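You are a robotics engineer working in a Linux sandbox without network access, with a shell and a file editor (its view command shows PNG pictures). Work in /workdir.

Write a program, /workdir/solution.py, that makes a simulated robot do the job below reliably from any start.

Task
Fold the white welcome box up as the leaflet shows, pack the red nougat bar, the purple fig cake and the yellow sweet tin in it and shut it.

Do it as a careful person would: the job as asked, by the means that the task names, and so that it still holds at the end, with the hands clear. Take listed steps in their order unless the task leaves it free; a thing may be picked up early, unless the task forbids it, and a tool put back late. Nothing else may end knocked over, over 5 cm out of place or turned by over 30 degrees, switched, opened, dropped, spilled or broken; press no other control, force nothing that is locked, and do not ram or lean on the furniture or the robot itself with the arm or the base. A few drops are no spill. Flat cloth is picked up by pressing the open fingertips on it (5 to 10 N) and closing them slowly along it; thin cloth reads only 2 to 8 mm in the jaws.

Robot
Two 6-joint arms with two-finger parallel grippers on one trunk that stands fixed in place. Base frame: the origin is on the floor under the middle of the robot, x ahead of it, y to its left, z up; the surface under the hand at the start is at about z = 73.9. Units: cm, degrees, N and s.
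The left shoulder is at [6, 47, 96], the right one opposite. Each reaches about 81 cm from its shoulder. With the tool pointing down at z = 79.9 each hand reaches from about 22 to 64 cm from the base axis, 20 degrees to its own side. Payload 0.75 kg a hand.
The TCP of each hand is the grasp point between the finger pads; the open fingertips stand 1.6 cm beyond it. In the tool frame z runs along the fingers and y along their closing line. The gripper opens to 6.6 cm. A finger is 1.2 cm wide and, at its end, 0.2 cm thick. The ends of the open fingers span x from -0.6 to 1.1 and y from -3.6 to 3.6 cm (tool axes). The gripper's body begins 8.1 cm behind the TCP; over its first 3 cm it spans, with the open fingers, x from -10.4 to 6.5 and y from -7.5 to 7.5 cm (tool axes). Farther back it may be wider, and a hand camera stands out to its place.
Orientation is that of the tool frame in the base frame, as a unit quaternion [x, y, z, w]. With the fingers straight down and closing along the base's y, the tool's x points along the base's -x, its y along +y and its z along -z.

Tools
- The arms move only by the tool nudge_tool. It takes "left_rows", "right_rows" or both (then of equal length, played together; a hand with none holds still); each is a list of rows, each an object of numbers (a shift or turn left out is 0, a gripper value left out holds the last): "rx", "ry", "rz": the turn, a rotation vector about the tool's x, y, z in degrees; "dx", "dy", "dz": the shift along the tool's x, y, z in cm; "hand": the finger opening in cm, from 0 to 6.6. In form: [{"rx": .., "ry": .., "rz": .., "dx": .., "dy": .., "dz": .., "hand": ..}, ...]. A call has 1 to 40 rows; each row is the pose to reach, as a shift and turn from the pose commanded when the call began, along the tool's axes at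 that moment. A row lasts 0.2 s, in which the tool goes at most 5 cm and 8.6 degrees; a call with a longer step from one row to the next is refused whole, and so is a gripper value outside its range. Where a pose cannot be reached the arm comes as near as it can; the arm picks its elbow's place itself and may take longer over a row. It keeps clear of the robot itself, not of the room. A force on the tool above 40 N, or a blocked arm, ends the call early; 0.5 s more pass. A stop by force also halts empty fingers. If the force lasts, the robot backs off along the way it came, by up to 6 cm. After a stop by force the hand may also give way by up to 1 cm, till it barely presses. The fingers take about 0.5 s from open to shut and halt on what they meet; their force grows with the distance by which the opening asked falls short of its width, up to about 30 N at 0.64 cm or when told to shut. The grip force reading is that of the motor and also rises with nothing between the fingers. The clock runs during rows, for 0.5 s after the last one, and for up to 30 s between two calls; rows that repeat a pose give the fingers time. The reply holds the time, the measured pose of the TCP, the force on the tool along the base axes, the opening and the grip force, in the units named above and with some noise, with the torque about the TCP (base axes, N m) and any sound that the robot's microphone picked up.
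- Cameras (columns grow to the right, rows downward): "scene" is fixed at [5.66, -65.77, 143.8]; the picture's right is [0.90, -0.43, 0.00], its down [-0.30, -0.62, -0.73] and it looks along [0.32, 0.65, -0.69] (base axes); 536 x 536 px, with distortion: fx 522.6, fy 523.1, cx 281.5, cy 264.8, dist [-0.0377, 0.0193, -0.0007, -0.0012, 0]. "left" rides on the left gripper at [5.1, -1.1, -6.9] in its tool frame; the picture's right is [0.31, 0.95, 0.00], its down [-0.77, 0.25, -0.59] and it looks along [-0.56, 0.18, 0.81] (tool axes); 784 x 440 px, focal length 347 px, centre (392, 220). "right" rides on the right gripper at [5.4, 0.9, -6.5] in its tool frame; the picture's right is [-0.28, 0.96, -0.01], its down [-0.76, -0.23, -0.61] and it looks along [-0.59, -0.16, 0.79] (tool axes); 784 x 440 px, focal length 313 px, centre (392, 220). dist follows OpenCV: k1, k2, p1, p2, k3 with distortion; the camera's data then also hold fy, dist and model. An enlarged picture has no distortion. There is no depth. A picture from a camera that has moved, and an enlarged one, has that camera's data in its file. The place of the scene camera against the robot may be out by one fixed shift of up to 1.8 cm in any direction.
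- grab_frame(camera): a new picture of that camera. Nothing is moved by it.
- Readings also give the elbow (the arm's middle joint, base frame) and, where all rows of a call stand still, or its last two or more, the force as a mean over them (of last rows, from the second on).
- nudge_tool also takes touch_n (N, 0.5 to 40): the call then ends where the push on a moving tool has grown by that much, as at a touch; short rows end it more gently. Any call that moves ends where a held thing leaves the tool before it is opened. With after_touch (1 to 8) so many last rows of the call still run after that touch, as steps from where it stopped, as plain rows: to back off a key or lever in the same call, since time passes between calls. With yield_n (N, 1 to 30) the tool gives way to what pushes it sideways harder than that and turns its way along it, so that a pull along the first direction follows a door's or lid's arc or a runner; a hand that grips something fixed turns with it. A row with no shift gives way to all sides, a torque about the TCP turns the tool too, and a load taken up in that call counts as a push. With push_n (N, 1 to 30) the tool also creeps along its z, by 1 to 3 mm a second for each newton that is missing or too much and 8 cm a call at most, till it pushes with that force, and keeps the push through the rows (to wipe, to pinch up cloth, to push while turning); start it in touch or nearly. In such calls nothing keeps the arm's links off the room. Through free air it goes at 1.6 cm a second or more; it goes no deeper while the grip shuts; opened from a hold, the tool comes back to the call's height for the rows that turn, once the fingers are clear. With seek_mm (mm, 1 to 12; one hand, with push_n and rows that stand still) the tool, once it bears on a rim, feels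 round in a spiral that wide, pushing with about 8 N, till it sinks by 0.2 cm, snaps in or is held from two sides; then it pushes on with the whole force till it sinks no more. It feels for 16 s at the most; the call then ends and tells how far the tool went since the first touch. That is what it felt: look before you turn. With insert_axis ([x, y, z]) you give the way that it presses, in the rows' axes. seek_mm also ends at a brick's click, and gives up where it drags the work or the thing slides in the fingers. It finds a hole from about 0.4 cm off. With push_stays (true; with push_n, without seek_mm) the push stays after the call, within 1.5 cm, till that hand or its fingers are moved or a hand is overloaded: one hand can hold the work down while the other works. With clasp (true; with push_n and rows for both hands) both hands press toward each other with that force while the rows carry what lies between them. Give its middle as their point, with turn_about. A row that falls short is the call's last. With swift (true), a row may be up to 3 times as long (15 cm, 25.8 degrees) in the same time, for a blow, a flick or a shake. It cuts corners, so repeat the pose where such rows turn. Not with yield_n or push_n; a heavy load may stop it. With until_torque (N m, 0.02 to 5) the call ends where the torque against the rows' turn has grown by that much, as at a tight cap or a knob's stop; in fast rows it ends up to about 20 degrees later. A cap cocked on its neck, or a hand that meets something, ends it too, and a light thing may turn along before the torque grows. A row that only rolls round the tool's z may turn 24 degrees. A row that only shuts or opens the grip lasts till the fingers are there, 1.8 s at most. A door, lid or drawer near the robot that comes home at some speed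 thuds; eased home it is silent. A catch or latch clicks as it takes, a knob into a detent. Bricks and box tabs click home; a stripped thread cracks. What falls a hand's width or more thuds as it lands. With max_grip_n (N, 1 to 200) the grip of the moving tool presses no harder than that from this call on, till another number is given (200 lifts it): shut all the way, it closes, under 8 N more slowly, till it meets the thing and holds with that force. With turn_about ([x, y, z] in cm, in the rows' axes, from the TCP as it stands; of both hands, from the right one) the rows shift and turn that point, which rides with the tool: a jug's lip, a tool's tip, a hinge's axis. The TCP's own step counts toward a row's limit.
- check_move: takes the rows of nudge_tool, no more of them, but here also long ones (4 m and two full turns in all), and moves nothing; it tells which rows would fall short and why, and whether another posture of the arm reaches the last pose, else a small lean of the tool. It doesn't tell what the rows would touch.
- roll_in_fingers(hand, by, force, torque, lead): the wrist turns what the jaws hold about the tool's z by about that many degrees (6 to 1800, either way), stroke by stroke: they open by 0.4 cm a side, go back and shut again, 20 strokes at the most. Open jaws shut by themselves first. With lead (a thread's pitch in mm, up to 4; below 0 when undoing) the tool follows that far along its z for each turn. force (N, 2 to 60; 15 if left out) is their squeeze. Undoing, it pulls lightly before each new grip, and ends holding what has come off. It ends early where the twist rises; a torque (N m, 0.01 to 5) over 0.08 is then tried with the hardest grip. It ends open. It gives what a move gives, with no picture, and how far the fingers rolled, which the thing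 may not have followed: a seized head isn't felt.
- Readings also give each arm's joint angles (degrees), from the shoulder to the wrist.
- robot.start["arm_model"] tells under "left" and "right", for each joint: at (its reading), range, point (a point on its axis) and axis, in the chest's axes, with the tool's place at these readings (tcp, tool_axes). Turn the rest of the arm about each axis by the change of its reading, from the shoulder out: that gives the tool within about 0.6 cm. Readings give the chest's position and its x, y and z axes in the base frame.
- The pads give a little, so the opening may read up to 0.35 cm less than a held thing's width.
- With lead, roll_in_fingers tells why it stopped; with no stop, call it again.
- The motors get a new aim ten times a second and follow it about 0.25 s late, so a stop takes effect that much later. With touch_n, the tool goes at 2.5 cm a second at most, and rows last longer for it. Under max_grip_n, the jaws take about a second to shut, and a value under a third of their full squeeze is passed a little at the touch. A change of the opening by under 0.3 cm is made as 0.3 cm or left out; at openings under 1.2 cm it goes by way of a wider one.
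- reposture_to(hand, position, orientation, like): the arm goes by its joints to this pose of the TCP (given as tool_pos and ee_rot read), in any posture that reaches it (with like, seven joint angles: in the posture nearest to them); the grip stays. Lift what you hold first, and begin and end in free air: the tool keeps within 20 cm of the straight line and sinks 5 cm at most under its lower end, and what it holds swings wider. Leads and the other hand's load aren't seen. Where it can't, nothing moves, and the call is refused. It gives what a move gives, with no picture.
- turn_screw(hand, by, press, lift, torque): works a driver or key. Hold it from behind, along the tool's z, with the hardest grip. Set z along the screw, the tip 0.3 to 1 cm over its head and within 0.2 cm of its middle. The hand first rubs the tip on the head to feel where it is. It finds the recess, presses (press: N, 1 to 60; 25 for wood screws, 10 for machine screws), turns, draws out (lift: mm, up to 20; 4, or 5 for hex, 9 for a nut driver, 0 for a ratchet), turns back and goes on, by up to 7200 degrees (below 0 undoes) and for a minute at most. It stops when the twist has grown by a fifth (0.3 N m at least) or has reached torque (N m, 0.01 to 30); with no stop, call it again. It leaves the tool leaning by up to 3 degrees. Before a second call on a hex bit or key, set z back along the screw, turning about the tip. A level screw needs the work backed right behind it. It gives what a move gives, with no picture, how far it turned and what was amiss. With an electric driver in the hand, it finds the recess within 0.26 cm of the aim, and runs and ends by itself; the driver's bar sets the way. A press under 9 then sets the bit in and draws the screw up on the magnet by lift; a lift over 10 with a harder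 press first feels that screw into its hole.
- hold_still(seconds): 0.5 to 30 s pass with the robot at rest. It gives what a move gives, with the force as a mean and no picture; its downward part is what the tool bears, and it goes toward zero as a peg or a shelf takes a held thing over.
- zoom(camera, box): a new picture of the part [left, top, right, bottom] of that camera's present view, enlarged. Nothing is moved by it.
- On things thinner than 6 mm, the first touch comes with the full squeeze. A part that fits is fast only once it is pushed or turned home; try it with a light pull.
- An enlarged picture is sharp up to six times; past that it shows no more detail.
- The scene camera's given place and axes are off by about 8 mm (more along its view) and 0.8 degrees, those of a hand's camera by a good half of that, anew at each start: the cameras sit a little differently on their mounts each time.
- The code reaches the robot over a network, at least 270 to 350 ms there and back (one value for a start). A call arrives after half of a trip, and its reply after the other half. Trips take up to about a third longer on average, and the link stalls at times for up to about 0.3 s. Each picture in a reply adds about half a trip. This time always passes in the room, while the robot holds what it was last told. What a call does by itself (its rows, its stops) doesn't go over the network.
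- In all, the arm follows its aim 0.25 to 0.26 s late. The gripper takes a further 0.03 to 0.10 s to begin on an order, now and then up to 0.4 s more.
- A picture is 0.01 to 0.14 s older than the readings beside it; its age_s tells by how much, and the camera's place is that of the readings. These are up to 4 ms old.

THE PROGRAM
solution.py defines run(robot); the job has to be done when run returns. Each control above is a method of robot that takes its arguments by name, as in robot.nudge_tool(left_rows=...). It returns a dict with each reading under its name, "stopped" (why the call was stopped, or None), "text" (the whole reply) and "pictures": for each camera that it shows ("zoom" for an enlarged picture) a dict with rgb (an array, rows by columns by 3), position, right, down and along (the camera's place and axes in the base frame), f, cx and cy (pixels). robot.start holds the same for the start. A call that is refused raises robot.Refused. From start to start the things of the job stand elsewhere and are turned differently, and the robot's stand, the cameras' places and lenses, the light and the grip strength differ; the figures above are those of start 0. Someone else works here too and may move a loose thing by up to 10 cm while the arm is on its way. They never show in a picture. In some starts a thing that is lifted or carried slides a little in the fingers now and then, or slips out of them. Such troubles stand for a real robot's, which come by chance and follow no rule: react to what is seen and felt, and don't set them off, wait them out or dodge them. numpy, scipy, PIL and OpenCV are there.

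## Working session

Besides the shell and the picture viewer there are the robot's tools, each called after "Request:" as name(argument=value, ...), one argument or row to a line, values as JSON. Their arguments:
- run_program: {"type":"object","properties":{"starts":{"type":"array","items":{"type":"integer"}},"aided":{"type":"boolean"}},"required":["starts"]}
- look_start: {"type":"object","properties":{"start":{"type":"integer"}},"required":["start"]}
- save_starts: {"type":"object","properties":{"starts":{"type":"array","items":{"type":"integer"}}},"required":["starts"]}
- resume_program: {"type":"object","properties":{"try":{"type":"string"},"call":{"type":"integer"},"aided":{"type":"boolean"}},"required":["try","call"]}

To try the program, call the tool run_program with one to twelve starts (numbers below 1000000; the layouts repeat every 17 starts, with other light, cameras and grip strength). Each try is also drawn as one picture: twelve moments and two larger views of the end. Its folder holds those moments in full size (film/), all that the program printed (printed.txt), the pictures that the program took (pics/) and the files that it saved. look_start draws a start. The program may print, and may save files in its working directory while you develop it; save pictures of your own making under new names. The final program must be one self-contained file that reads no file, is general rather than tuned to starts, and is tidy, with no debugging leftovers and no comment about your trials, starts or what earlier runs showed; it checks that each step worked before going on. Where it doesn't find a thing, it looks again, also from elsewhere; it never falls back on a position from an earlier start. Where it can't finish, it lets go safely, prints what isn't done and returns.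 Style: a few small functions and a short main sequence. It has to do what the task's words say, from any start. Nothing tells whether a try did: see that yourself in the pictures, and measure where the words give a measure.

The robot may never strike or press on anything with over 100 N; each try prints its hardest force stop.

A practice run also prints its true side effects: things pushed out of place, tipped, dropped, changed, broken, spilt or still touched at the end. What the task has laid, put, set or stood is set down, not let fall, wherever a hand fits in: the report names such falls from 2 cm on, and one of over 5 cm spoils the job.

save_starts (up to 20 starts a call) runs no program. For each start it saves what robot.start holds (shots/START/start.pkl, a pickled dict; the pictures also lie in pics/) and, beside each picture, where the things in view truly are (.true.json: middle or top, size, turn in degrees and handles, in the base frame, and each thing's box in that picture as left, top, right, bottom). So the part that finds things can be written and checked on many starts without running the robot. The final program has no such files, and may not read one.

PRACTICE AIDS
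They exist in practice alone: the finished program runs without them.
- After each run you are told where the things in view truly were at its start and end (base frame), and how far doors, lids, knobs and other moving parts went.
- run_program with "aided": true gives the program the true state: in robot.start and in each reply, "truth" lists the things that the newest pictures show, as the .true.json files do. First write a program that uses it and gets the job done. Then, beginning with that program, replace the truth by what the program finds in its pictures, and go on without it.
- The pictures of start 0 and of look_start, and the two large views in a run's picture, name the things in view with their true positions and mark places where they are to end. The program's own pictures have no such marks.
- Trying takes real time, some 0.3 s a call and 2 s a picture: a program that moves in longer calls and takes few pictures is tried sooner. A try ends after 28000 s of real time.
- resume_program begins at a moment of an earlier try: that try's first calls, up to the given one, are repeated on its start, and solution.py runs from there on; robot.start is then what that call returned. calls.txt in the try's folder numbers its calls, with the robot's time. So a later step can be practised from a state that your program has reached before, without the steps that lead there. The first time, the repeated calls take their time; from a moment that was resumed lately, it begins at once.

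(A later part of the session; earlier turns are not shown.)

Request:
run_program(
  starts=[600,601,602,603,604,605,606,607,608,609,610,611],
  aided=false,
)

```text
start 600: the program ran to its end; ended at 1862 s after 710 calls; force stops 0; side effects: none; picture: runs/095_start600/film.png
truly, at the start (base frame, cm): white welcome box middle [44.4, -16.1, 75.1], turned -173.0 degrees; red nougat bar middle [28.2, 9.2, 75.9], turned -108.0 degrees; white welcome box inside top [44.4, -16.3, 75.3], turned -173.0 degrees; purple fig cake middle [44.3, 10.0, 76.0], turned 17.0 degrees; yellow sweet tin middle [34.8, 9.1, 76.0], turned -111.0 degrees; white welcome box inner wall middle [42.3, 0.7, 75.1], turned to -0.0 degrees (shut 90.0, open 0.0); white welcome box wall top middle [42.7, -2.1, 75.1], turned to -0.0 degrees (shut 90.0, open 0.0); white welcome box right front ear middle [32.4, -6.3, 75.1], turned to -0.0 degrees (shut 90.0, open 0.0); white welcome box right side middle [33.8, -17.5, 75.1], turned to -0.0 degrees (shut 90.0, open 0.0); white welcome box front wall middle [43.0, -5.0, 75.1], turned to -0.0 degrees (shut 90.0, open 0.0); tennis ball middle [57.0, 15.3, 78.7], turned 20.0 degrees; white welcome box right back ear middle [35.2, -28.6, 75.1], turned to 0.0 degrees (shut 90.0, open 0.0); blue trinket dish middle [57.0, 15.3, 76.0], turned -160.0 degrees; white welcome box left front ear middle [53.6, -3.7, 75.1], turned to -0.0 degrees (shut 90.0, open 0.0); white welcome box back wall middle [45.8, -27.3, 75.1], turned to -0.0 degrees (shut 90.0, open 0.0); white welcome box right lid wing middle [37.5, -39.4, 75.1], turned to 0.0 degrees (shut 90.0, open 0.0)
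truly, at the end (base frame, cm): white welcome box wall top middle [36.2, 10.5, 80.3], turned to 86.5 degrees (shut 90.0, open 0.0); white welcome box front wall middle [36.2, 10.9, 77.7], turned to 89.4 degrees (shut 90.0, open 0.0); white welcome box inner wall middle [36.2, 10.2, 77.8], turned to 92.7 degrees (shut 90.0, open 0.0); white welcome box lid middle [36.5, 1.5, 79.9], turned to 94.6 degrees (shut 90.0, open 0.0); white welcome box right side middle [28.3, 1.9, 77.7], turned to 90.0 degrees (shut 90.0, open 0.0); white welcome box right lid wing middle [29.0, 1.5, 77.9], turned to 94.6 degrees (shut 90.0, open 0.0); white welcome box left lid wing middle [44.0, 2.0, 77.9], turned to 95.9 degrees (shut 90.0, open 0.0); white welcome box left side middle [44.6, 2.5, 77.7], turned to 89.7 degrees (shut 90.0, open 0.0); tennis ball middle [57.0, 15.3, 78.7], turned 20.0 degrees; blue trinket dish middle [57.0, 15.3, 76.0], turned -160.0 degrees; white welcome box back wall middle [36.8, -6.6, 77.7], turned to 87.7 degrees (shut 90.0, open 0.0); box leaflet middle [74.0, -15.5, 88.2], turned -93.0 degrees
truly, parts that move: white welcome box inner wall turns from 90 (shut) to 0 (open) degrees: -0 at the start, -0 to 100 on the way, 92.7 at the end; white welcome box wall top turns from 90 (shut) to 0 (open) degrees: -0 at the start, -0.1 to 97.4 on the way, 86.5 at the end; white welcome box right front ear turns from 90 (shut) to 0 (open) degrees: -0 at the start, -8.4 to 164.6 on the way, 89.6 at the end; white welcome box right side turns from 90 (shut) to 0 (open) degrees: -0 at the start, -0.1 to 139.4 on the way, 90 at the end; white welcome box front wall turns from 90 (shut) to 0 (open) degrees: -0 at the start, -0.1 to 90.6 on the way, 89.4 at the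 end; white welcome box right back ear turns from 90 (shut) to 0 (open) degrees: 0 at the start, -10.3 to 158.4 on the way, 89.5 at the end; white welcome box left front ear turns from 90 (shut) to 0 (open) degrees: -0 at the start, -11.9 to 163.1 on the way, 89.6 at the end; white welcome box back wall turns from 90 (shut) to 0 (open) degrees: -0 at the start, -9 to 90.5 on the way, 87.7 at the end
The box is folded, packed and shut.

start 601: the program ran to its end; ended at 1823 s after 678 calls; force stops 0; side effects: none; picture: runs/095_start601/film.png
truly, at the start (base frame, cm): white welcome box middle [37.4, -17.9, 74.7], turned 167.0 degrees; red nougat bar middle [49.4, 13.0, 75.5], turned 81.0 degrees; white welcome box inside top [37.4, -18.1, 74.9], turned 167.0 degrees; purple fig cake middle [39.2, 16.9, 75.6], turned -20.0 degrees; yellow sweet tin middle [25.1, 7.4, 75.6], turned 32.0 degrees; white welcome box inner wall middle [41.2, -1.4, 74.7], turned to -0.0 degrees (shut 90.0, open 0.0); white welcome box right front ear middle [29.5, -4.5, 74.7], turned to -0.0 degrees (shut 90.0, open 0.0); white welcome box wall top middle [40.6, -4.2, 74.7], turned to -0.0 degrees (shut 90.0, open 0.0); white welcome box back wall middle [34.9, -28.9, 74.7], turned to -0.0 degrees (shut 90.0, open 0.0); white welcome box front wall middle [39.9, -7.0, 74.7], turned to -0.0 degrees (shut 90.0, open 0.0); white welcome box right side middle [27.0, -15.5, 74.7], turned to -0.0 degrees (shut 90.0, open 0.0); white welcome box left side middle [47.8, -20.4, 74.7], turned to -0.0 degrees (shut 90.0, open 0.0); white welcome box right back ear middle [24.4, -26.4, 74.7], turned to 0.0 degrees (shut 90.0, open 0.0); white welcome box left back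 ear middle [45.3, -31.2, 74.7], turned to 0.0 degrees (shut 90.0, open 0.0); white welcome box left front ear middle [50.4, -9.4, 74.7], turned to -0.0 degrees (shut 90.0, open 0.0); white welcome box lid middle [32.4, -39.3, 74.7], turned to 0.0 degrees (shut 90.0, open 0.0)
truly, at the end (base frame, cm): white welcome box middle [36.3, 1.7, 74.7], turned -178.0 degrees; white welcome box wall top middle [36.1, 10.1, 79.9], turned to 87.8 degrees (shut 90.0, open 0.0); white welcome box front wall middle [36.1, 10.4, 77.3], turned to 89.4 degrees (shut 90.0, open 0.0); white welcome box inner wall middle [36.1, 9.7, 77.4], turned to 91.4 degrees (shut 90.0, open 0.0); white welcome box lid middle [36.4, 1.0, 79.5], turned to 94.6 degrees (shut 90.0, open 0.0); white welcome box right side middle [28.2, 1.5, 77.3], turned to 89.7 degrees (shut 90.0, open 0.0); white welcome box right lid wing middle [28.8, 1.1, 77.5], turned to 94.8 degrees (shut 90.0, open 0.0); white welcome box left lid wing middle [43.9, 1.5, 77.5], turned to 94.9 degrees (shut 90.0, open 0.0); white welcome box left side middle [44.5, 1.9, 77.3], turned to 89.6 degrees (shut 90.0, open 0.0); white welcome box back wall middle [36.6, -7.0, 77.3], turned to 87.7 degrees (shut 90.0, open 0.0); tennis ball middle [61.4, 15.6, 78.3], turned 97.0 degrees; blue trinket dish middle [61.4, 15.6, 75.6], turned -83.0 degrees; box leaflet middle [66.3, -13.3, 87.9], turned -86.0 degrees
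truly, parts that move: white welcome box inner wall turns from 90 (shut) to 0 (open) degrees: -0 at the start, -0 to 106.3 on the way, 91.4 at the end; white welcome box right front ear turns from 90 (shut) to 0 (open) degrees: -0 at the start, -3.6 to 160.3 on the way, 89.6 at the end; white welcome box wall top turns from 90 (shut) to 0 (open) degrees: -0 at the start, -0.1 to 96.8 on the way, 87.8 at the end; white welcome box back wall turns from 90 (shut) to 0 (open) degrees: -0 at the start, -8.4 to 90.5 on the way, 87.7 at the end; white welcome box front wall turns from 90 (shut) to 0 (open) degrees: -0 at the start, -0.2 to 90.6 on the way, 89.4 at the end; white welcome box right side turns from 90 (shut) to 0 (open) degrees: -0 at the start, -0 to 136.3 on the way, 89.7 at the end; white welcome box left side turns from 90 (shut) to 0 (open) degrees: -0 at the start, -0.2 to 140.9 on the way, 89.6 at the end; white welcome box right back ear turns from 90 (shut) to 0 (open) degrees: 0 at the start, -4.6 to 157.9 on the way, 89.5 at the end
The box is folded, packed and shut.

start 602: the program ran to its end; ended at 1745 s after 652 calls; force stops 0; side effects: none; picture: runs/095_start602/film.png
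truly, at the start (base frame, cm): white welcome box middle [39.5, -11.7, 74.3], turned -158.0 degrees; red nougat bar middle [31.3, 29.9, 75.1], turned -54.0 degrees; white welcome box inside top [39.6, -11.9, 74.4], turned -158.0 degrees; purple fig cake middle [51.3, 29.6, 75.1], turned 109.0 degrees; yellow sweet tin middle [46.8, 17.5, 75.1], turned 78.0 degrees; white welcome box front wall middle [35.4, -1.3, 74.3], turned to -0.0 degrees (shut 90.0, open 0.0); white welcome box wall top middle [34.3, 1.4, 74.3], turned to -0.0 degrees (shut 90.0, open 0.0); white welcome box inner wall middle [33.2, 4.0, 74.3], turned to -0.0 degrees (shut 90.0, open 0.0); white welcome box right front ear middle [25.4, -5.2, 74.3], turned to -0.0 degrees (shut 90.0, open 0.0); white welcome box right side middle [29.5, -15.7, 74.3], turned to 0.0 degrees (shut 90.0, open 0.0); white welcome box left front ear middle [45.3, 2.7, 74.3], turned to -0.0 degrees (shut 90.0, open 0.0); white welcome box left side middle [49.5, -7.8, 74.3], turned to -0.0 degrees (shut 90.0, open 0.0); white welcome box back wall middle [43.6, -22.2, 74.3], turned to -0.0 degrees (shut 90.0, open 0.0); tennis ball middle [67.7, 26.3, 77.8], turned 116.0 degrees; white welcome box right back ear middle [33.7, -26.1, 74.3], turned to 0.0 degrees (shut 90.0, open 0.0); white welcome box left back ear middle [53.6, -18.2, 74.3], turned to 0.0 degrees (shut 90.0, open 0.0)
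truly, at the end (base frame, cm): white welcome box middle [36.5, 2.5, 74.3], turned -178.0 degrees; white welcome box wall top middle [36.3, 10.8, 79.4], turned to 88.4 degrees (shut 90.0, open 0.0); white welcome box front wall middle [36.3, 11.1, 76.8], turned to 89.4 degrees (shut 90.0, open 0.0); white welcome box inner wall middle [36.3, 10.4, 76.9], turned to 90.8 degrees (shut 90.0, open 0.0); white welcome box lid middle [36.6, 1.8, 79.0], turned to 94.6 degrees (shut 90.0, open 0.0); white welcome box right side middle [28.4, 2.2, 76.8], turned to 90.0 degrees (shut 90.0, open 0.0); white welcome box right lid wing middle [29.1, 1.8, 77.1], turned to 95.9 degrees (shut 90.0, open 0.0); white welcome box left lid wing middle [44.0, 2.2, 77.1], turned to 96.1 degrees (shut 90.0, open 0.0); white welcome box left side middle [44.7, 2.7, 76.8], turned to 89.6 degrees (shut 90.0, open 0.0); white welcome box back wall middle [36.8, -6.3, 76.8], turned to 87.7 degrees (shut 90.0, open 0.0); tennis ball middle [67.7, 26.3, 77.8], turned 116.0 degrees; blue trinket dish middle [67.7, 26.3, 75.1], turned -64.0 degrees
truly, parts that move: white welcome box front wall turns from 90 (shut) to 0 (open) degrees: -0 at the start, -0.3 to 90.6 on the way, 89.4 at the end; white welcome box wall top turns from 90 (shut) to 0 (open) degrees: -0 at the start, -0.1 to 97.2 on the way, 88.4 at the end; white welcome box inner wall turns from 90 (shut) to 0 (open) degrees: -0 at the start, -0.2 to 103.2 on the way, 90.8 at the end; white welcome box right front ear turns from 90 (shut) to 0 (open) degrees: -0 at the start, -1.2 to 162.2 on the way, 89.6 at the end; white welcome box right side turns from 90 (shut) to 0 (open) degrees: 0 at the start, -0.2 to 134.4 on the way,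 90 at the end; white welcome box left front ear turns from 90 (shut) to 0 (open) degrees: -0 at the start, -9.4 to 162.6 on the way, 89.6 at the end; white welcome box left side turns from 90 (shut) to 0 (open) degrees: -0 at the start, -0.4 to 140.3 on the way, 89.6 at the end; white welcome box back wall turns from 90 (shut) to 0 (open) degrees: -0 at the start, -8.2 to 90.5 on the way, 87.7 at the end
The box is folded, packed and shut.

start 603: the program ran to its end; ended at 2015 s after 739 calls; force stops 0; side effects: none; picture: runs/095_start603/film.png
truly, at the start (base frame, cm): white welcome box middle [42.2, -15.2, 75.1], turned 146.0 degrees; red nougat bar middle [35.0, 7.5, 75.9], turned 68.0 degrees; white welcome box inside top [42.1, -15.3, 75.2], turned 146.0 degrees; purple fig cake middle [44.7, 17.9, 75.9], turned 172.0 degrees; yellow sweet tin middle [44.7, 10.7, 75.9], turned -64.0 degrees; white welcome box right front ear middle [39.7, 0.1, 75.1], turned to -0.0 degrees (shut 90.0, open 0.0); white welcome box back wall middle [35.9, -24.5, 75.1], turned to -0.0 degrees (shut 90.0, open 0.0); white welcome box right side middle [33.4, -9.1, 75.1], turned to 0.0 degrees (shut 90.0, open 0.0); white welcome box right back ear middle [27.1, -18.4, 75.1], turned to 0.0 degrees (shut 90.0, open 0.0); white welcome box inner wall middle [51.8, -1.2, 75.1], turned to -0.0 degrees (shut 90.0, open 0.0); white welcome box wall top middle [50.2, -3.5, 75.1], turned to -0.0 degrees (shut 90.0, open 0.0); white welcome box left back ear middle [44.7, -30.5, 75.1], turned to 0.0 degrees (shut 90.0, open 0.0); white welcome box front wall middle [48.6, -5.9, 75.1], turned to -0.0 degrees (shut 90.0, open 0.0); white welcome box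 lid middle [29.8, -33.3, 75.1], turned to 0.0 degrees (shut 90.0, open 0.0); white welcome box left side middle [51.1, -21.2, 75.1], turned to -0.0 degrees (shut 90.0, open 0.0); white welcome box right lid wing middle [21.7, -28.1, 75.1], turned to 0.0 degrees (shut 90.0, open 0.0)
truly, at the end (base frame, cm): white welcome box middle [36.0, 2.2, 75.1], turned -177.0 degrees; white welcome box wall top middle [35.6, 10.5, 80.2], turned to 88.1 degrees (shut 90.0, open 0.0); white welcome box front wall middle [35.6, 10.8, 77.6], turned to 89.4 degrees (shut 90.0, open 0.0); white welcome box inner wall middle [35.7, 10.1, 77.7], turned to 91.2 degrees (shut 90.0, open 0.0); white welcome box lid middle [36.1, 1.5, 79.8], turned to 94.6 degrees (shut 90.0, open 0.0); white welcome box right side middle [27.9, 1.8, 77.6], turned to 89.7 degrees (shut 90.0, open 0.0); white welcome box right lid wing middle [28.5, 1.4, 77.8], turned to 95.4 degrees (shut 90.0, open 0.0); white welcome box left lid wing middle [43.5, 2.1, 77.8], turned to 96.8 degrees (shut 90.0, open 0.0); white welcome box left side middle [44.2, 2.5, 77.6], turned to 89.6 degrees (shut 90.0, open 0.0); white welcome box back wall middle [36.4, -6.6, 77.6], turned to 87.7 degrees (shut 90.0, open 0.0); tennis ball middle [64.0, 20.6, 78.6], turned 125.0 degrees; blue trinket dish middle [64.0, 20.6, 75.9], turned -55.0 degrees; box leaflet middle [77.7, -19.3, 88.2], turned -96.0 degrees
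truly, parts that move: white welcome box right front ear turns from 90 (shut) to 0 (open) degrees: -0 at the start, -3 to 155 on the way, 89.6 at the end; white welcome box back wall turns from 90 (shut) to 0 (open) degrees: -0 at the start, -9.8 to 90.5 on the way, 87.7 at the end; white welcome box right side turns from 90 (shut) to 0 (open) degrees: 0 at the start, -0.1 to 135.2 on the way, 89.7 at the end; white welcome box right back ear turns from 90 (shut) to 0 (open) degrees: 0 at the start, -2.3 to 161.3 on the way, 89.5 at the end; white welcome box inner wall turns from 90 (shut) to 0 (open) degrees: -0 at the start, -0 to 100.5 on the way, 91.2 at the end; white welcome box wall top turns from 90 (shut) to 0 (open) degrees: -0 at the start, -0.1 to 97.4 on the way, 88.1 at the end; white welcome box left back ear turns from 90 (shut) to 0 (open) degrees: 0 at the start, 0 to 161.1 on the way, 89.6 at the end; white welcome box front wall turns from 90 (shut) to 0 (open) degrees: -0 at the start, -0.1 to 90.8 on the way, 89.4 at the end
The box is folded, packed and shut.

start 604: the program ran to its end; ended at 1824 s after 661 calls; force stops 0; side effects: none; picture: runs/095_start604/film.png
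truly, at the start (base frame, cm): white welcome box middle [38.2, -10.7, 73.4], turned -153.0 degrees; red nougat bar middle [28.1, 28.4, 74.2], turned -92.0 degrees; white welcome box inside top [38.3, -10.8, 73.5], turned -153.0 degrees; purple fig cake middle [33.6, 17.0, 74.2], turned -64.0 degrees; yellow sweet tin middle [55.9, 16.6, 74.2], turned 165.0 degrees; white welcome box front wall middle [33.0, -0.7, 73.4], turned to -0.0 degrees (shut 90.0, open 0.0); white welcome box wall top middle [31.7, 1.9, 73.4], turned to -0.0 degrees (shut 90.0, open 0.0); white welcome box right side middle [28.7, -15.6, 73.4], turned to -0.0 degrees (shut 90.0, open 0.0); white welcome box inner wall middle [30.4, 4.4, 73.4], turned to -0.0 degrees (shut 90.0, open 0.0); white welcome box left front ear middle [42.5, 4.2, 73.4], turned to -0.0 degrees (shut 90.0, open 0.0); white welcome box left side middle [47.7, -5.7, 73.4], turned to -0.0 degrees (shut 90.0, open 0.0); white welcome box back wall middle [43.4, -20.6, 73.4], turned to -0.0 degrees (shut 90.0, open 0.0); white welcome box right back ear middle [33.9, -25.5, 73.4], turned to 0.0 degrees (shut 90.0, open 0.0); white welcome box left back ear middle [52.8, -15.6, 73.4], turned to 0.0 degrees (shut 90.0, open 0.0); tennis ball middle [53.4, 31.9, 76.9], turned 104.0 degrees; blue trinket dish middle [53.4, 31.9, 74.2], turned -76.0 degrees
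truly, at the end (base frame, cm): white welcome box wall top middle [36.1, 9.8, 78.5], turned to 84.5 degrees (shut 90.0, open 0.0); white welcome box front wall middle [36.1, 10.1, 75.9], turned to 89.5 degrees (shut 90.0, open 0.0); white welcome box inner wall middle [36.1, 9.4, 76.0], turned to 94.6 degrees (shut 90.0, open 0.0); white welcome box lid middle [36.2, 0.7, 78.1], turned to 94.6 degrees (shut 90.0, open 0.0); white welcome box right side middle [28.0, 1.3, 75.9], turned to 89.7 degrees (shut 90.0, open 0.0); white welcome box right lid wing middle [28.7, 0.8, 76.1], turned to 94.8 degrees (shut 90.0, open 0.0); white welcome box left lid wing middle [43.7, 1.1, 76.1], turned to 96.8 degrees (shut 90.0, open 0.0); white welcome box left side middle [44.4, 1.6, 75.9], turned to 89.7 degrees (shut 90.0, open 0.0); tennis ball middle [53.4, 31.9, 76.9], turned 104.0 degrees; white welcome box back wall middle [36.4, -7.3, 75.9], turned to 87.7 degrees (shut 90.0, open 0.0); blue trinket dish middle [53.4, 31.9, 74.2], turned -76.0 degrees
truly, parts that move: white welcome box front wall turns from 90 (shut) to 0 (open) degrees: -0 at the start, -0 to 90.6 on the way, 89.5 at the end; white welcome box wall top turns from 90 (shut) to 0 (open) degrees: -0 at the start, -0.1 to 97.6 on the way, 84.5 at the end; white welcome box right side turns from 90 (shut) to 0 (open) degrees: -0 at the start, -0 to 144.6 on the way, 89.7 at the end; white welcome box inner wall turns from 90 (shut) to 0 (open) degrees: -0 at the start, -0 to 109.2 on the way, 94.6 at the end; white welcome box left front ear turns from 90 (shut) to 0 (open) degrees: -0 at the start, -10.9 to 163.1 on the way, 89.6 at the end; white welcome box left side turns from 90 (shut) to 0 (open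) degrees: -0 at the start, -0 to 141.8 on the way, 89.7 at the end; white welcome box back wall turns from 90 (shut) to 0 (open) degrees: -0 at the start, -9.2 to 90.5 on the way, 87.7 at the end; white welcome box right back ear turns from 90 (shut) to 0 (open) degrees: 0 at the start, -18 to 160 on the way, 89.5 at the end
The box is folded, packed and shut.

start 605: the program ran to its end; ended at 1865 s after 710 calls; force stops 0; side effects: none; picture: runs/095_start605/film.png
truly, at the start (base frame, cm): white welcome box middle [30.9, -18.3, 74.8], turned 141.0 degrees; red nougat bar middle [50.1, 22.8, 75.6], turned 39.0 degrees; white welcome box inside top [30.8, -18.4, 75.0], turned 141.0 degrees; purple fig cake middle [43.3, 8.0, 75.7], turned 11.0 degrees; yellow sweet tin middle [48.7, -1.2, 75.7], turned 70.0 degrees; white welcome box left side middle [39.2, -25.0, 74.8], turned to -0.0 degrees (shut 90.0, open 0.0); white welcome box front wall middle [38.0, -9.6, 74.8], turned to -0.0 degrees (shut 90.0, open 0.0); white welcome box left front ear middle [46.3, -16.3, 74.8], turned to -0.0 degrees (shut 90.0, open 0.0); white welcome box wall top middle [39.8, -7.3, 74.8], turned to -0.0 degrees (shut 90.0, open 0.0); white welcome box inner wall middle [41.6, -5.1, 74.8], turned to -0.0 degrees (shut 90.0, open 0.0); white welcome box left back ear middle [32.1, -33.7, 74.8], turned to 0.0 degrees (shut 90.0, open 0.0); white welcome box back wall middle [23.8, -27.0, 74.8], turned to -0.0 degrees (shut 90.0, open 0.0); white welcome box right front ear middle [29.7, -2.8, 74.8], turned to -0.0 degrees (shut 90.0, open 0.0); box leaflet middle [54.4, -41.0, 87.9], turned -139.0 degrees; white welcome box lid middle [17.1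, -35.3, 74.8], turned to 0.0 degrees (shut 90.0, open 0.0); white welcome box left lid wing middle [24.4, -41.7, 74.8], turned to 0.0 degrees (shut 90.0, open 0.0)
truly, at the end (base frame, cm): white welcome box wall top middle [35.8, 10.4, 79.9], turned to 86.5 degrees (shut 90.0, open 0.0); white welcome box front wall middle [35.8, 10.8, 77.4], turned to 89.4 degrees (shut 90.0, open 0.0); white welcome box inner wall middle [35.9, 10.0, 77.4], turned to 92.7 degrees (shut 90.0, open 0.0); white welcome box lid flap middle [35.9, 9.6, 77.1], turned to 85.1 degrees (shut 90.0, open 0.0); white welcome box lid middle [36.3, 1.4, 79.6], turned to 94.6 degrees (shut 90.0, open 0.0); white welcome box right side middle [28.2, 1.6, 77.4], turned to 89.7 degrees (shut 90.0, open 0.0); white welcome box right lid wing middle [28.8, 1.2, 77.6], turned to 95.0 degrees (shut 90.0, open 0.0); white welcome box left lid wing middle [43.9, 2.1, 77.6], turned to 94.7 degrees (shut 90.0, open 0.0); white welcome box left side middle [44.5, 2.5, 77.4], turned to 89.7 degrees (shut 90.0, open 0.0); box leaflet middle [59.3, -45.0, 87.9], turned -128.0 degrees; white welcome box back wall middle [36.8, -6.7, 77.4], turned to 87.7 degrees (shut 90.0, open 0.0); tennis ball middle [70.4, 8.6, 78.4], turned 7.0 degrees; blue trinket dish middle [70.4, 8.6, 75.7], turned -173.0 degrees
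truly, parts that move: white welcome box left side turns from 90 (shut) to 0 (open) degrees: -0 at the start, -0.1 to 138.8 on the way, 89.7 at the end; white welcome box front wall turns from 90 (shut) to 0 (open) degrees: -0 at the start, -0 to 90.7 on the way, 89.4 at the end; white welcome box left front ear turns from 90 (shut) to 0 (open) degrees: -0 at the start, -8.2 to 161.8 on the way, 89.6 at the end; white welcome box wall top turns from 90 (shut) to 0 (open) degrees: -0 at the start, -0 to 96.7 on the way, 86.5 at the end; white welcome box inner wall turns from 90 (shut) to 0 (open) degrees: -0 at the start, -0 to 100 on the way, 92.7 at the end; white welcome box left back ear turns from 90 (shut) to 0 (open) degrees: 0 at the start, -8.7 to 161.8 on the way, 89.6 at the end; white welcome box back wall turns from 90 (shut) to 0 (open) degrees: -0 at the start, -9.7 to 90.5 on the way, 87.7 at the end; white welcome box right front ear turns from 90 (shut) to 0 (open) degrees: -0 at the start, -1.7 to 154.7 on the way, 89.6 at the end
The box is folded, packed and shut.

start 606: the program ran to its end; ended at 1756 s after 649 calls; force stops 0; side effects: none; picture: runs/095_start606/film.png
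truly, at the start (base frame, cm): white welcome box middle [31.9, -5.5, 74.5], turned -180.0 degrees; red nougat bar middle [23.4, 24.8, 75.3], turned -79.0 degrees; white welcome box inside top [31.9, -5.7, 74.7], turned -180.0 degrees; yellow sweet tin middle [33.0, 29.5, 75.4], turned 93.0 degrees; white welcome box front wall middle [31.9, 5.7, 74.5], turned to -0.0 degrees (shut 90.0, open 0.0); white welcome box right side middle [21.2, -5.5, 74.5], turned to -0.0 degrees (shut 90.0, open 0.0); white welcome box wall top middle [31.9, 8.6, 74.5], turned to -0.0 degrees (shut 90.0, open 0.0); white welcome box right front ear middle [21.2, 5.7, 74.5], turned to -0.0 degrees (shut 90.0, open 0.0); white welcome box inner wall middle [31.9, 11.4, 74.5], turned to -0.0 degrees (shut 90.0, open 0.0); white welcome box left side middle [42.6, -5.5, 74.5], turned to -0.0 degrees (shut 90.0, open 0.0); white welcome box left front ear middle [42.6, 5.7, 74.5], turned to -0.0 degrees (shut 90.0, open 0.0); white welcome box back wall middle [31.9, -16.8, 74.5], turned to -0.0 degrees (shut 90.0, open 0.0); white welcome box right back ear middle [21.2, -16.7, 74.5], turned to 0.0 degrees (shut 90.0, open 0.0); white welcome box left back ear middle [42.6, -16.7, 74.5], turned to 0.0 degrees (shut 90.0, open 0.0); tennis ball middle [55.2, 31.5, 78.1], turned 118.0 degrees; white welcome box lid middle [31.9, -27.5, 74.5], turned to 0.0 degrees (shut 90.0, open 0.0)
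truly, at the end (base frame, cm): white welcome box wall top middle [36.7, 10.1, 79.6], turned to 87.1 degrees (shut 90.0, open 0.0); white welcome box front wall middle [36.6, 10.4, 77.1], turned to 89.4 degrees (shut 90.0, open 0.0); white welcome box inner wall middle [36.7, 9.7, 77.1], turned to 92.1 degrees (shut 90.0, open 0.0); white welcome box lid flap middle [36.7, 9.2, 76.9], turned to 85.1 degrees (shut 90.0, open 0.0); white welcome box lid middle [36.9, 1.0, 79.3], turned to 94.6 degrees (shut 90.0, open 0.0); white welcome box right side middle [28.7, 1.5, 77.1], turned to 89.7 degrees (shut 90.0, open 0.0); white welcome box right lid wing middle [29.3, 1.1, 77.3], turned to 94.9 degrees (shut 90.0, open 0.0); white welcome box left side middle [45.0, 1.9, 77.1], turned to 89.7 degrees (shut 90.0, open 0.0); tennis ball middle [55.2, 31.5, 78.1], turned 118.0 degrees; white welcome box back wall middle [37.1, -7.1, 77.1], turned to 87.7 degrees (shut 90.0, open 0.0); blue trinket dish middle [55.2, 31.5, 75.4], turned -62.0 degrees; box leaflet middle [68.8, -12.6, 87.6], turned -78.0 degrees
truly, parts that move: white welcome box front wall turns from 90 (shut) to 0 (open) degrees: -0 at the start, -0.1 to 90.5 on the way, 89.4 at the end; white welcome box right side turns from 90 (shut) to 0 (open) degrees: -0 at the start, -0 to 139.5 on the way, 89.7 at the end; white welcome box wall top turns from 90 (shut) to 0 (open) degrees: -0 at the start, -0 to 97.7 on the way, 87.1 at the end; white welcome box right front ear turns from 90 (shut) to 0 (open) degrees: -0 at the start, -8.5 to 154.5 on the way, 89.6 at the end; white welcome box inner wall turns from 90 (shut) to 0 (open) degrees: -0 at the start, -0 to 105.5 on the way, 92.1 at the end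; white welcome box left side turns from 90 (shut) to 0 (open) degrees: -0 at the start, -0.1 to 140.4 on the way, 89.7 at the end; white welcome box left front ear turns from 90 (shut) to 0 (open) degrees: -0 at the start, -7.2 to 160.9 on the way, 89.6 at the end; white welcome box back wall turns from 90 (shut) to 0 (open) degrees: -0 at the start, -10.1 to 90.5 on the way, 87.7 at the end
The box is folded, packed and shut.

start 607: the program ran to its end; ended at 1844 s after 672 calls; force stops 0; side effects: none; picture: runs/095_start607/film.png
truly, at the start (base frame, cm): white welcome box middle [32.3, -22.4, 73.5], turned -161.0 degrees; red nougat bar middle [23.7, 2.5, 74.3], turned 150.0 degrees; white welcome box inside top [32.3, -22.6, 73.7], turned -161.0 degrees; purple fig cake middle [34.0, 11.5, 74.4], turned 117.0 degrees; yellow sweet tin middle [47.8, -2.0, 74.4], turned -72.0 degrees; white welcome box left back ear middle [46.1, -29.5, 73.5], turned to 0.0 degrees (shut 90.0, open 0.0); white welcome box back wall middle [36.0, -33.1, 73.5], turned to -0.0 degrees (shut 90.0, open 0.0); white welcome box left lid wing middle [48.7, -40.3, 73.5], turned to 0.0 degrees (shut 90.0, open 0.0); white welcome box lid middle [39.4, -43.2, 73.5], turned to 0.0 degrees (shut 90.0, open 0.0); box leaflet middle [63.9, -41.5, 86.7], turned -84.0 degrees; tennis ball middle [49.9, 16.0, 77.1], turned 43.0 degrees; white welcome box left side middle [42.4, -18.9, 73.5], turned to -0.0 degrees (shut 90.0, open 0.0); white welcome box inner wall middle [26.8, -6.4, 73.5], turned to -0.0 degrees (shut 90.0, open 0.0); white welcome box left front ear middle [38.7, -8.3, 73.5], turned to -0.0 degrees (shut 90.0, open 0.0); white welcome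 box right back ear middle [25.8, -36.5, 73.5], turned to 0.0 degrees (shut 90.0, open 0.0); white welcome box wall top middle [27.7, -9.1, 73.5], turned to -0.0 degrees (shut 90.0, open 0.0)
truly, at the end (base frame, cm): white welcome box wall top middle [35.4, 10.8, 78.7], turned to 86.7 degrees (shut 90.0, open 0.0); white welcome box front wall middle [35.4, 11.1, 76.1], turned to 89.4 degrees (shut 90.0, open 0.0); white welcome box right front ear middle [30.2, 10.6, 76.1], turned to 89.6 degrees (shut 90.0, open 0.0); white welcome box inner wall middle [35.5, 10.4, 76.2], turned to 92.5 degrees (shut 90.0, open 0.0); white welcome box lid flap middle [35.5, 10.0, 75.9], turned to 85.1 degrees (shut 90.0, open 0.0); white welcome box lid middle [35.7, 1.8, 78.3], turned to 94.6 degrees (shut 90.0, open 0.0); tennis ball middle [49.9, 16.0, 77.1], turned 43.0 degrees; white welcome box right side middle [27.5, 2.2, 76.1], turned to 89.7 degrees (shut 90.0, open 0.0); white welcome box right lid wing middle [28.2, 1.8, 76.3], turned to 94.2 degrees (shut 90.0, open 0.0); blue trinket dish middle [49.9, 16.0, 74.4], turned -137.0 degrees; white welcome box left side middle [43.9, 2.7, 76.1], turned to 89.7 degrees (shut 90.0, open 0.0); box leaflet middle [63.9, -41.5, 86.7], turned -84.0 degrees; white welcome box back wall middle [35.9, -6.3, 76.1], turned to 87.7 degrees (shut 90.0, open 0.0)
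truly, parts that move: white welcome box left back ear turns from 90 (shut) to 0 (open) degrees: 0 at the start, -7.6 to 158.4 on the way, 89.6 at the end; white welcome box back wall turns from 90 (shut) to 0 (open) degrees: -0 at the start, -9.9 to 90.5 on the way, 87.7 at the end; white welcome box left lid wing turns from 90 (shut) to 0 (open) degrees: 0 at the start, 0 to 172 on the way, 95.5 at the end; white welcome box lid turns from 90 (shut) to 0 (open) degrees: 0 at the start, -6.4 to 94.6 on the way, 94.6 at the end; white welcome box left side turns from 90 (shut) to 0 (open) degrees: -0 at the start, -0.1 to 140.6 on the way, 89.7 at the end; white welcome box inner wall turns from 90 (shut) to 0 (open) degrees: -0 at the start, -0.1 to 101 on the way, 92.5 at the end; white welcome box left front ear turns from 90 (shut) to 0 (open) degrees: -0 at the start, -7.6 to 156.1 on the way, 89.6 at the end; white welcome box right back ear turns from 90 (shut) to 0 (open) degrees: 0 at the start, -17 to 156.6 on the way, 89.5 at the end
The box is folded, packed and shut.

start 608: the program ran to its end; ended at 1812 s after 685 calls; force stops 0; side effects: none; picture: runs/095_start608/film.png
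truly, at the start (base frame, cm): white welcome box middle [35.5, -1.2, 74.0], turned 162.0 degrees; red nougat bar middle [27.0, 32.7, 74.8], turned -117.0 degrees; white welcome box inside top [35.5, -1.4, 74.1], turned 162.0 degrees; purple fig cake middle [40.6, 32.0, 74.8], turned 62.0 degrees; yellow sweet tin middle [41.3, 21.5, 74.8], turned -151.0 degrees; white welcome box right side middle [25.3, 2.0, 74.0], turned to -0.0 degrees (shut 90.0, open 0.0); white welcome box front wall middle [39.0, 9.4, 74.0], turned to -0.0 degrees (shut 90.0, open 0.0); white welcome box left side middle [45.7, -4.5, 74.0], turned to -0.0 degrees (shut 90.0, open 0.0); white welcome box back wall middle [32.1, -11.9, 74.0], turned to -0.0 degrees (shut 90.0, open 0.0); white welcome box wall top middle [39.9, 12.2, 74.0], turned to -0.0 degrees (shut 90.0, open 0.0); white welcome box right front ear middle [28.8, 12.8, 74.0], turned to -0.0 degrees (shut 90.0, open 0.0); white welcome box left front ear middle [49.2, 6.2, 74.0], turned to -0.0 degrees (shut 90.0, open 0.0); white welcome box right back ear middle [21.9, -8.6, 74.0], turned to 0.0 degrees (shut 90.0, open 0.0); white welcome box inner wall middle [40.7, 14.9, 74.0], turned to -0.0 degrees (shut 90.0, open 0.0); white welcome box left back ear middle [42.3, -15.2, 74.0], turned to 0.0 degrees (shut 90.0, open 0.0); white welcome box lid middle [28.8, -22.1, 74.0], turned to 0.0 degrees (shut 90.0, open 0.0)
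truly, at the end (base frame, cm): white welcome box wall top middle [36.5, 10.2, 79.1], turned to 86.4 degrees (shut 90.0, open 0.0); white welcome box front wall middle [36.5, 10.6, 76.6], turned to 89.4 degrees (shut 90.0, open 0.0); white welcome box inner wall middle [36.6, 9.9, 76.6], turned to 92.8 degrees (shut 90.0, open 0.0); white welcome box lid middle [36.8, 1.2, 78.8], turned to 94.6 degrees (shut 90.0, open 0.0); white welcome box right side middle [28.6, 1.7, 76.6], turned to 89.7 degrees (shut 90.0, open 0.0); white welcome box right lid wing middle [29.2, 1.3, 76.8], turned to 94.8 degrees (shut 90.0, open 0.0); box leaflet middle [59.7, -24.4, 87.1], turned -90.0 degrees; white welcome box left lid wing middle [44.3, 1.6, 76.8], turned to 96.1 degrees (shut 90.0, open 0.0); white welcome box left side middle [44.9, 2.1, 76.6], turned to 89.7 degrees (shut 90.0, open 0.0); white welcome box back wall middle [37.0, -6.9, 76.6], turned to 87.7 degrees (shut 90.0, open 0.0); tennis ball middle [60.7, 6.3, 77.5], turned 91.0 degrees; blue trinket dish middle [60.7, 6.3, 74.8], turned -89.0 degrees
truly, parts that move: white welcome box right side turns from 90 (shut) to 0 (open) degrees: -0 at the start, -0.1 to 144.1 on the way, 89.7 at the end; white welcome box front wall turns from 90 (shut) to 0 (open) degrees: -0 at the start, -0 to 90.6 on the way, 89.4 at the end; white welcome box left side turns from 90 (shut) to 0 (open) degrees: -0 at the start, -0.2 to 141.6 on the way, 89.7 at the end; white welcome box back wall turns from 90 (shut) to 0 (open) degrees: -0 at the start, -8.1 to 90.5 on the way, 87.7 at the end; white welcome box wall top turns from 90 (shut) to 0 (open) degrees: -0 at the start, -0.2 to 97.3 on the way, 86.4 at the end; white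 welcome box right front ear turns from 90 (shut) to 0 (open) degrees: -0 at the start, -20.4 to 162.2 on the way, 89.6 at the end; white welcome box left front ear turns from 90 (shut) to 0 (open) degrees: -0 at the start, -12.8 to 161.4 on the way, 89.6 at the end; white welcome box right back ear turns from 90 (shut) to 0 (open) degrees: 0 at the start, -21.9 to 154.3 on the way, 89.6 at the end
The box is folded, packed and shut.

start 609: the program ran to its end; ended at 1820 s after 686 calls; force stops 0; side effects: none; picture: runs/095_start609/film.png
truly, at the start (base frame, cm): white welcome box middle [41.1, -13.3, 73.4], turned 177.0 degrees; red nougat bar middle [31.3, 13.0, 74.2], turned -54.0 degrees; white welcome box inside top [41.1, -13.5, 73.5], turned 177.0 degrees; purple fig cake middle [41.3, 27.5, 74.2], turned -84.0 degrees; yellow sweet tin middle [38.0, 14.3, 74.2], turned -48.0 degrees; white welcome box right side middle [30.4, -12.8, 73.4], turned to -0.0 degrees (shut 90.0, open 0.0); white welcome box right front ear middle [31.0, -1.6, 73.4], turned to -0.0 degrees (shut 90.0, open 0.0); white welcome box front wall middle [41.7, -2.1, 73.4], turned to -0.0 degrees (shut 90.0, open 0.0); white welcome box wall top middle [41.9, 0.8, 73.4], turned to -0.0 degrees (shut 90.0, open 0.0); white welcome box right back ear middle [29.9, -23.9, 73.4], turned to 0.0 degrees (shut 90.0, open 0.0); white welcome box inner wall middle [42.0, 3.6, 73.4], turned to -0.0 degrees (shut 90.0, open 0.0); white welcome box back wall middle [40.6, -24.5, 73.4], turned to -0.0 degrees (shut 90.0, open 0.0); white welcome box left side middle [51.8, -13.9, 73.4], turned to -0.0 degrees (shut 90.0, open 0.0); white welcome box left front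 ear middle [52.4, -2.6, 73.4], turned to -0.0 degrees (shut 90.0, open 0.0); white welcome box left back ear middle [51.3, -25.0, 73.4], turned to 0.0 degrees (shut 90.0, open 0.0); white welcome box right lid wing middle [30.3, -35.1, 73.4], turned to 0.0 degrees (shut 90.0, open 0.0)
truly, at the end (base frame, cm): white welcome box middle [36.1, 2.3, 73.4], turned -178.0 degrees; white welcome box wall top middle [35.8, 10.7, 78.5], turned to 84.8 degrees (shut 90.0, open 0.0); white welcome box front wall middle [35.8, 11.0, 76.0], turned to 89.5 degrees (shut 90.0, open 0.0); white welcome box inner wall middle [35.8, 10.3, 76.0], turned to 94.4 degrees (shut 90.0, open 0.0); white welcome box lid middle [36.2, 1.6, 78.2], turned to 94.6 degrees (shut 90.0, open 0.0); white welcome box right side middle [28.0, 2.0, 76.0], turned to 89.9 degrees (shut 90.0, open 0.0); white welcome box right lid wing middle [28.6, 1.6, 76.2], turned to 95.0 degrees (shut 90.0, open 0.0); white welcome box left side middle [44.3, 2.7, 76.0], turned to 89.7 degrees (shut 90.0, open 0.0); tennis ball middle [58.7, 14.5, 76.9], turned 79.0 degrees; white welcome box back wall middle [36.5, -6.4, 76.0], turned to 87.7 degrees (shut 90.0, open 0.0); blue trinket dish middle [58.7, 14.5, 74.2], turned -101.0 degrees
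truly, parts that move: white welcome box right side turns from 90 (shut) to 0 (open) degrees: -0 at the start, -0.5 to 141.4 on the way, 89.9 at the end; white welcome box right front ear turns from 90 (shut) to 0 (open) degrees: -0 at the start, -15.9 to 156.2 on the way, 89.6 at the end; white welcome box front wall turns from 90 (shut) to 0 (open) degrees: -0 at the start, -0.5 to 90.6 on the way, 89.5 at the end; white welcome box wall top turns from 90 (shut) to 0 (open) degrees: -0 at the start, -0 to 97.4 on the way, 84.8 at the end; white welcome box right back ear turns from 90 (shut) to 0 (open) degrees: 0 at the start, -17.3 to 158.4 on the way, 89.5 at the end; white welcome box inner wall turns from 90 (shut) to 0 (open) degrees: -0 at the start, -0 to 106.7 on the way, 94.4 at the end; white welcome box back wall turns from 90 (shut) to 0 (open) degrees: -0 at the start, -9.6 to 90.5 on the way, 87.7 at the end; white welcome box left side turns from 90 (shut) to 0 (open) degrees: -0 at the start, -0.4 to 139 on the way, 89.7 at the end
The box is folded, packed and shut.

start 610: the program ran to its end; ended at 1884 s after 696 calls; force stops 0; side effects: none; picture: runs/095_start610/film.png
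truly, at the start (base frame, cm): white welcome box middle [37.6, -12.7, 74.6], turned 165.0 degrees; red nougat bar middle [30.0, 9.6, 75.4], turned -117.0 degrees; white welcome box inside top [37.5, -12.8, 74.7], turned 165.0 degrees; purple fig cake middle [37.6, 25.2, 75.4], turned 17.0 degrees; yellow sweet tin middle [42.6, 13.4, 75.4], turned -154.0 degrees; white welcome box back wall middle [34.7, -23.5, 74.6], turned to 0.0 degrees (shut 90.0, open 0.0); white welcome box left back ear middle [45.0, -26.2, 74.6], turned to 0.0 degrees (shut 90.0, open 0.0); white welcome box left side middle [47.9, -15.4, 74.6], turned to -0.0 degrees (shut 90.0, open 0.0); white welcome box right back ear middle [24.4, -20.7, 74.6], turned to 0.0 degrees (shut 90.0, open 0.0); white welcome box right side middle [27.2, -9.9, 74.6], turned to -0.0 degrees (shut 90.0, open 0.0); white welcome box lid middle [31.9, -33.8, 74.6], turned to 0.0 degrees (shut 90.0, open 0.0); white welcome box front wall middle [40.5, -1.8, 74.6], turned to -0.0 degrees (shut 90.0, open 0.0); white welcome box left lid wing middle [41.2, -36.7, 74.6], turned to 0.0 degrees (shut 90.0, open 0.0); white welcome box left front ear middle [50.8, -4.5, 74.6], turned to -0.0 degrees (shut 90.0, open 0.0); white welcome box right lid wing middle [22.5, -31.7, 74.6], turned to 0.0 degrees (shut 90.0, open 0.0); white welcome box wall top middle [41.2, 1.0, 74.6], turned to -0.0 degrees (shut 90.0, open 0.0)
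truly, at the end (base frame, cm): white welcome box wall top middle [36.1, 11.0, 79.7], turned to 86.9 degrees (shut 90.0, open 0.0); white welcome box front wall middle [36.1, 11.4, 77.1], turned to 89.4 degrees (shut 90.0, open 0.0); white welcome box inner wall middle [36.1, 10.7, 77.2], turned to 92.3 degrees (shut 90.0, open 0.0); white welcome box lid middle [36.3, 2.0, 79.3], turned to 94.6 degrees (shut 90.0, open 0.0); white welcome box right side middle [28.1, 2.5, 77.1], turned to 89.6 degrees (shut 90.0, open 0.0); white welcome box right lid wing middle [28.8, 2.0, 77.3], turned to 96.0 degrees (shut 90.0, open 0.0); white welcome box left side middle [44.5, 2.9, 77.1], turned to 89.7 degrees (shut 90.0, open 0.0); tennis ball middle [57.1, 21.0, 78.1], turned 131.0 degrees; blue trinket dish middle [57.1, 21.0, 75.4], turned -49.0 degrees; white welcome box back wall middle [36.6, -6.1, 77.1], turned to 87.7 degrees (shut 90.0, open 0.0); box leaflet middle [67.3, -30.9, 87.7], turned -105.0 degrees
truly, parts that move: white welcome box back wall turns from 90 (shut) to 0 (open) degrees: 0 at the start, -8.3 to 90.5 on the way, 87.7 at the end; white welcome box left back ear turns from 90 (shut) to 0 (open) degrees: 0 at the start, -15.4 to 161.6 on the way, 89.6 at the end; white welcome box left side turns from 90 (shut) to 0 (open) degrees: -0 at the start, -0.1 to 141.3 on the way, 89.7 at the end; white welcome box right back ear turns from 90 (shut) to 0 (open) degrees: 0 at the start, -3.1 to 158.5 on the way, 89.5 at the end; white welcome box right side turns from 90 (shut) to 0 (open) degrees: -0 at the start, -0 to 135 on the way, 89.6 at the end; white welcome box lid turns from 90 (shut) to 0 (open) degrees: 0 at the start, -5.6 to 94.6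 on the way, 94.6 at the end; white welcome box front wall turns from 90 (shut) to 0 (open) degrees: -0 at the start, -0 to 90.6 on the way, 89.4 at the end; white welcome box left lid wing turns from 90 (shut) to 0 (open) degrees: 0 at the start, 0 to 172 on the way, 94.9 at the end
The box is folded, packed and shut.

start 611: the program ran to its end; ended at 1680 s after 628 calls; force stops 0; side effects: none; picture: runs/095_start611/film.png
truly, at the start (base frame, cm): white welcome box middle [31.9, -10.8, 74.0], turned -179.0 degrees; red nougat bar middle [56.6, 4.9, 74.8], turned 102.0 degrees; white welcome box inside top [31.9, -11.0, 74.1], turned -179.0 degrees; purple fig cake middle [45.5, 15.8, 74.8], turned 77.0 degrees; yellow sweet tin middle [33.0, 29.1, 74.8], turned -43.0 degrees; white welcome box left side middle [42.6, -10.7, 74.0], turned to -0.0 degrees (shut 90.0, open 0.0); white welcome box back wall middle [32.1, -22.1, 74.0], turned to -0.0 degrees (shut 90.0, open 0.0); white welcome box right side middle [21.2, -11.0, 74.0], turned to -0.0 degrees (shut 90.0, open 0.0); white welcome box front wall middle [31.8, 0.4, 74.0], turned to -0.0 degrees (shut 90.0, open 0.0); white welcome box left back ear middle [42.8, -21.9, 74.0], turned to 0.0 degrees (shut 90.0, open 0.0); white welcome box wall top middle [31.7, 3.3, 74.0], turned to -0.0 degrees (shut 90.0, open 0.0); white welcome box left front ear middle [42.5, 0.5, 74.0], turned to -0.0 degrees (shut 90.0, open 0.0); white welcome box right back ear middle [21.4, -22.2, 74.0], turned to 0.0 degrees (shut 90.0, open 0.0); white welcome box right front ear middle [21.1, 0.3, 74.0], turned to -0.0 degrees (shut 90.0, open 0.0); white welcome box inner wall middle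 [31.7, 6.1, 74.0], turned to -0.0 degrees (shut 90.0, open 0.0); white welcome box lid middle [32.2, -32.8, 74.0], turned to 0.0 degrees (shut 90.0, open 0.0)
truly, at the end (base frame, cm): white welcome box middle [36.0, 2.2, 74.0], turned -177.0 degrees; white welcome box wall top middle [35.5, 10.6, 79.1], turned to 87.7 degrees (shut 90.0, open 0.0); white welcome box front wall middle [35.5, 10.9, 76.6], turned to 89.4 degrees (shut 90.0, open 0.0); white welcome box inner wall middle [35.6, 10.2, 76.6], turned to 91.5 degrees (shut 90.0, open 0.0); white welcome box lid flap middle [35.6, 9.8, 76.3], turned to 85.1 degrees (shut 90.0, open 0.0); white welcome box lid middle [36.1, 1.5, 78.8], turned to 94.6 degrees (shut 90.0, open 0.0); white welcome box right side middle [27.9, 1.8, 76.6], turned to 90.5 degrees (shut 90.0, open 0.0); white welcome box right lid wing middle [28.6, 1.4, 76.8], turned to 95.4 degrees (shut 90.0, open 0.0); white welcome box left lid wing middle [43.5, 2.2, 76.8], turned to 95.6 degrees (shut 90.0, open 0.0); white welcome box left side middle [44.2, 2.7, 76.6], turned to 89.7 degrees (shut 90.0, open 0.0); white welcome box back wall middle [36.5, -6.5, 76.6], turned to 87.7 degrees (shut 90.0, open 0.0); box leaflet middle [67.9, -23.4, 87.1], turned -92.0 degrees; tennis ball middle [66.1, 17.3, 77.5], turned 153.0 degrees; blue trinket dish middle [66.1, 17.3, 74.8], turned -27.0 degrees
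truly, parts that move: white welcome box left side turns from 90 (shut) to 0 (open) degrees: -0 at the start, -0.2 to 140.7 on the way, 89.7 at the end; white welcome box back wall turns from 90 (shut) to 0 (open) degrees: -0 at the start, -8.7 to 90.5 on the way, 87.7 at the end; white welcome box right side turns from 90 (shut) to 0 (open) degrees: -0 at the start, -0 to 141 on the way, 90.5 at the end; white welcome box front wall turns from 90 (shut) to 0 (open) degrees: -0 at the start, -0 to 90.5 on the way, 89.4 at the end; white welcome box left back ear turns from 90 (shut) to 0 (open) degrees: 0 at the start, -10.6 to 160.6 on the way, 89.5 at the end; white welcome box wall top turns from 90 (shut) to 0 (open) degrees: -0 at the start, -0 to 97.1 on the way, 87.7 at the end; white welcome box left front ear turns from 90 (shut) to 0 (open) degrees: -0 at the start, -9.1 to 162.3 on the way, 89.6 at the end; white welcome box right back ear turns from 90 (shut) to 0 (open) degrees: 0 at the start, -14.2 to 159.1 on the way, 89.5 at the end
The box is folded, packed and shut.
```

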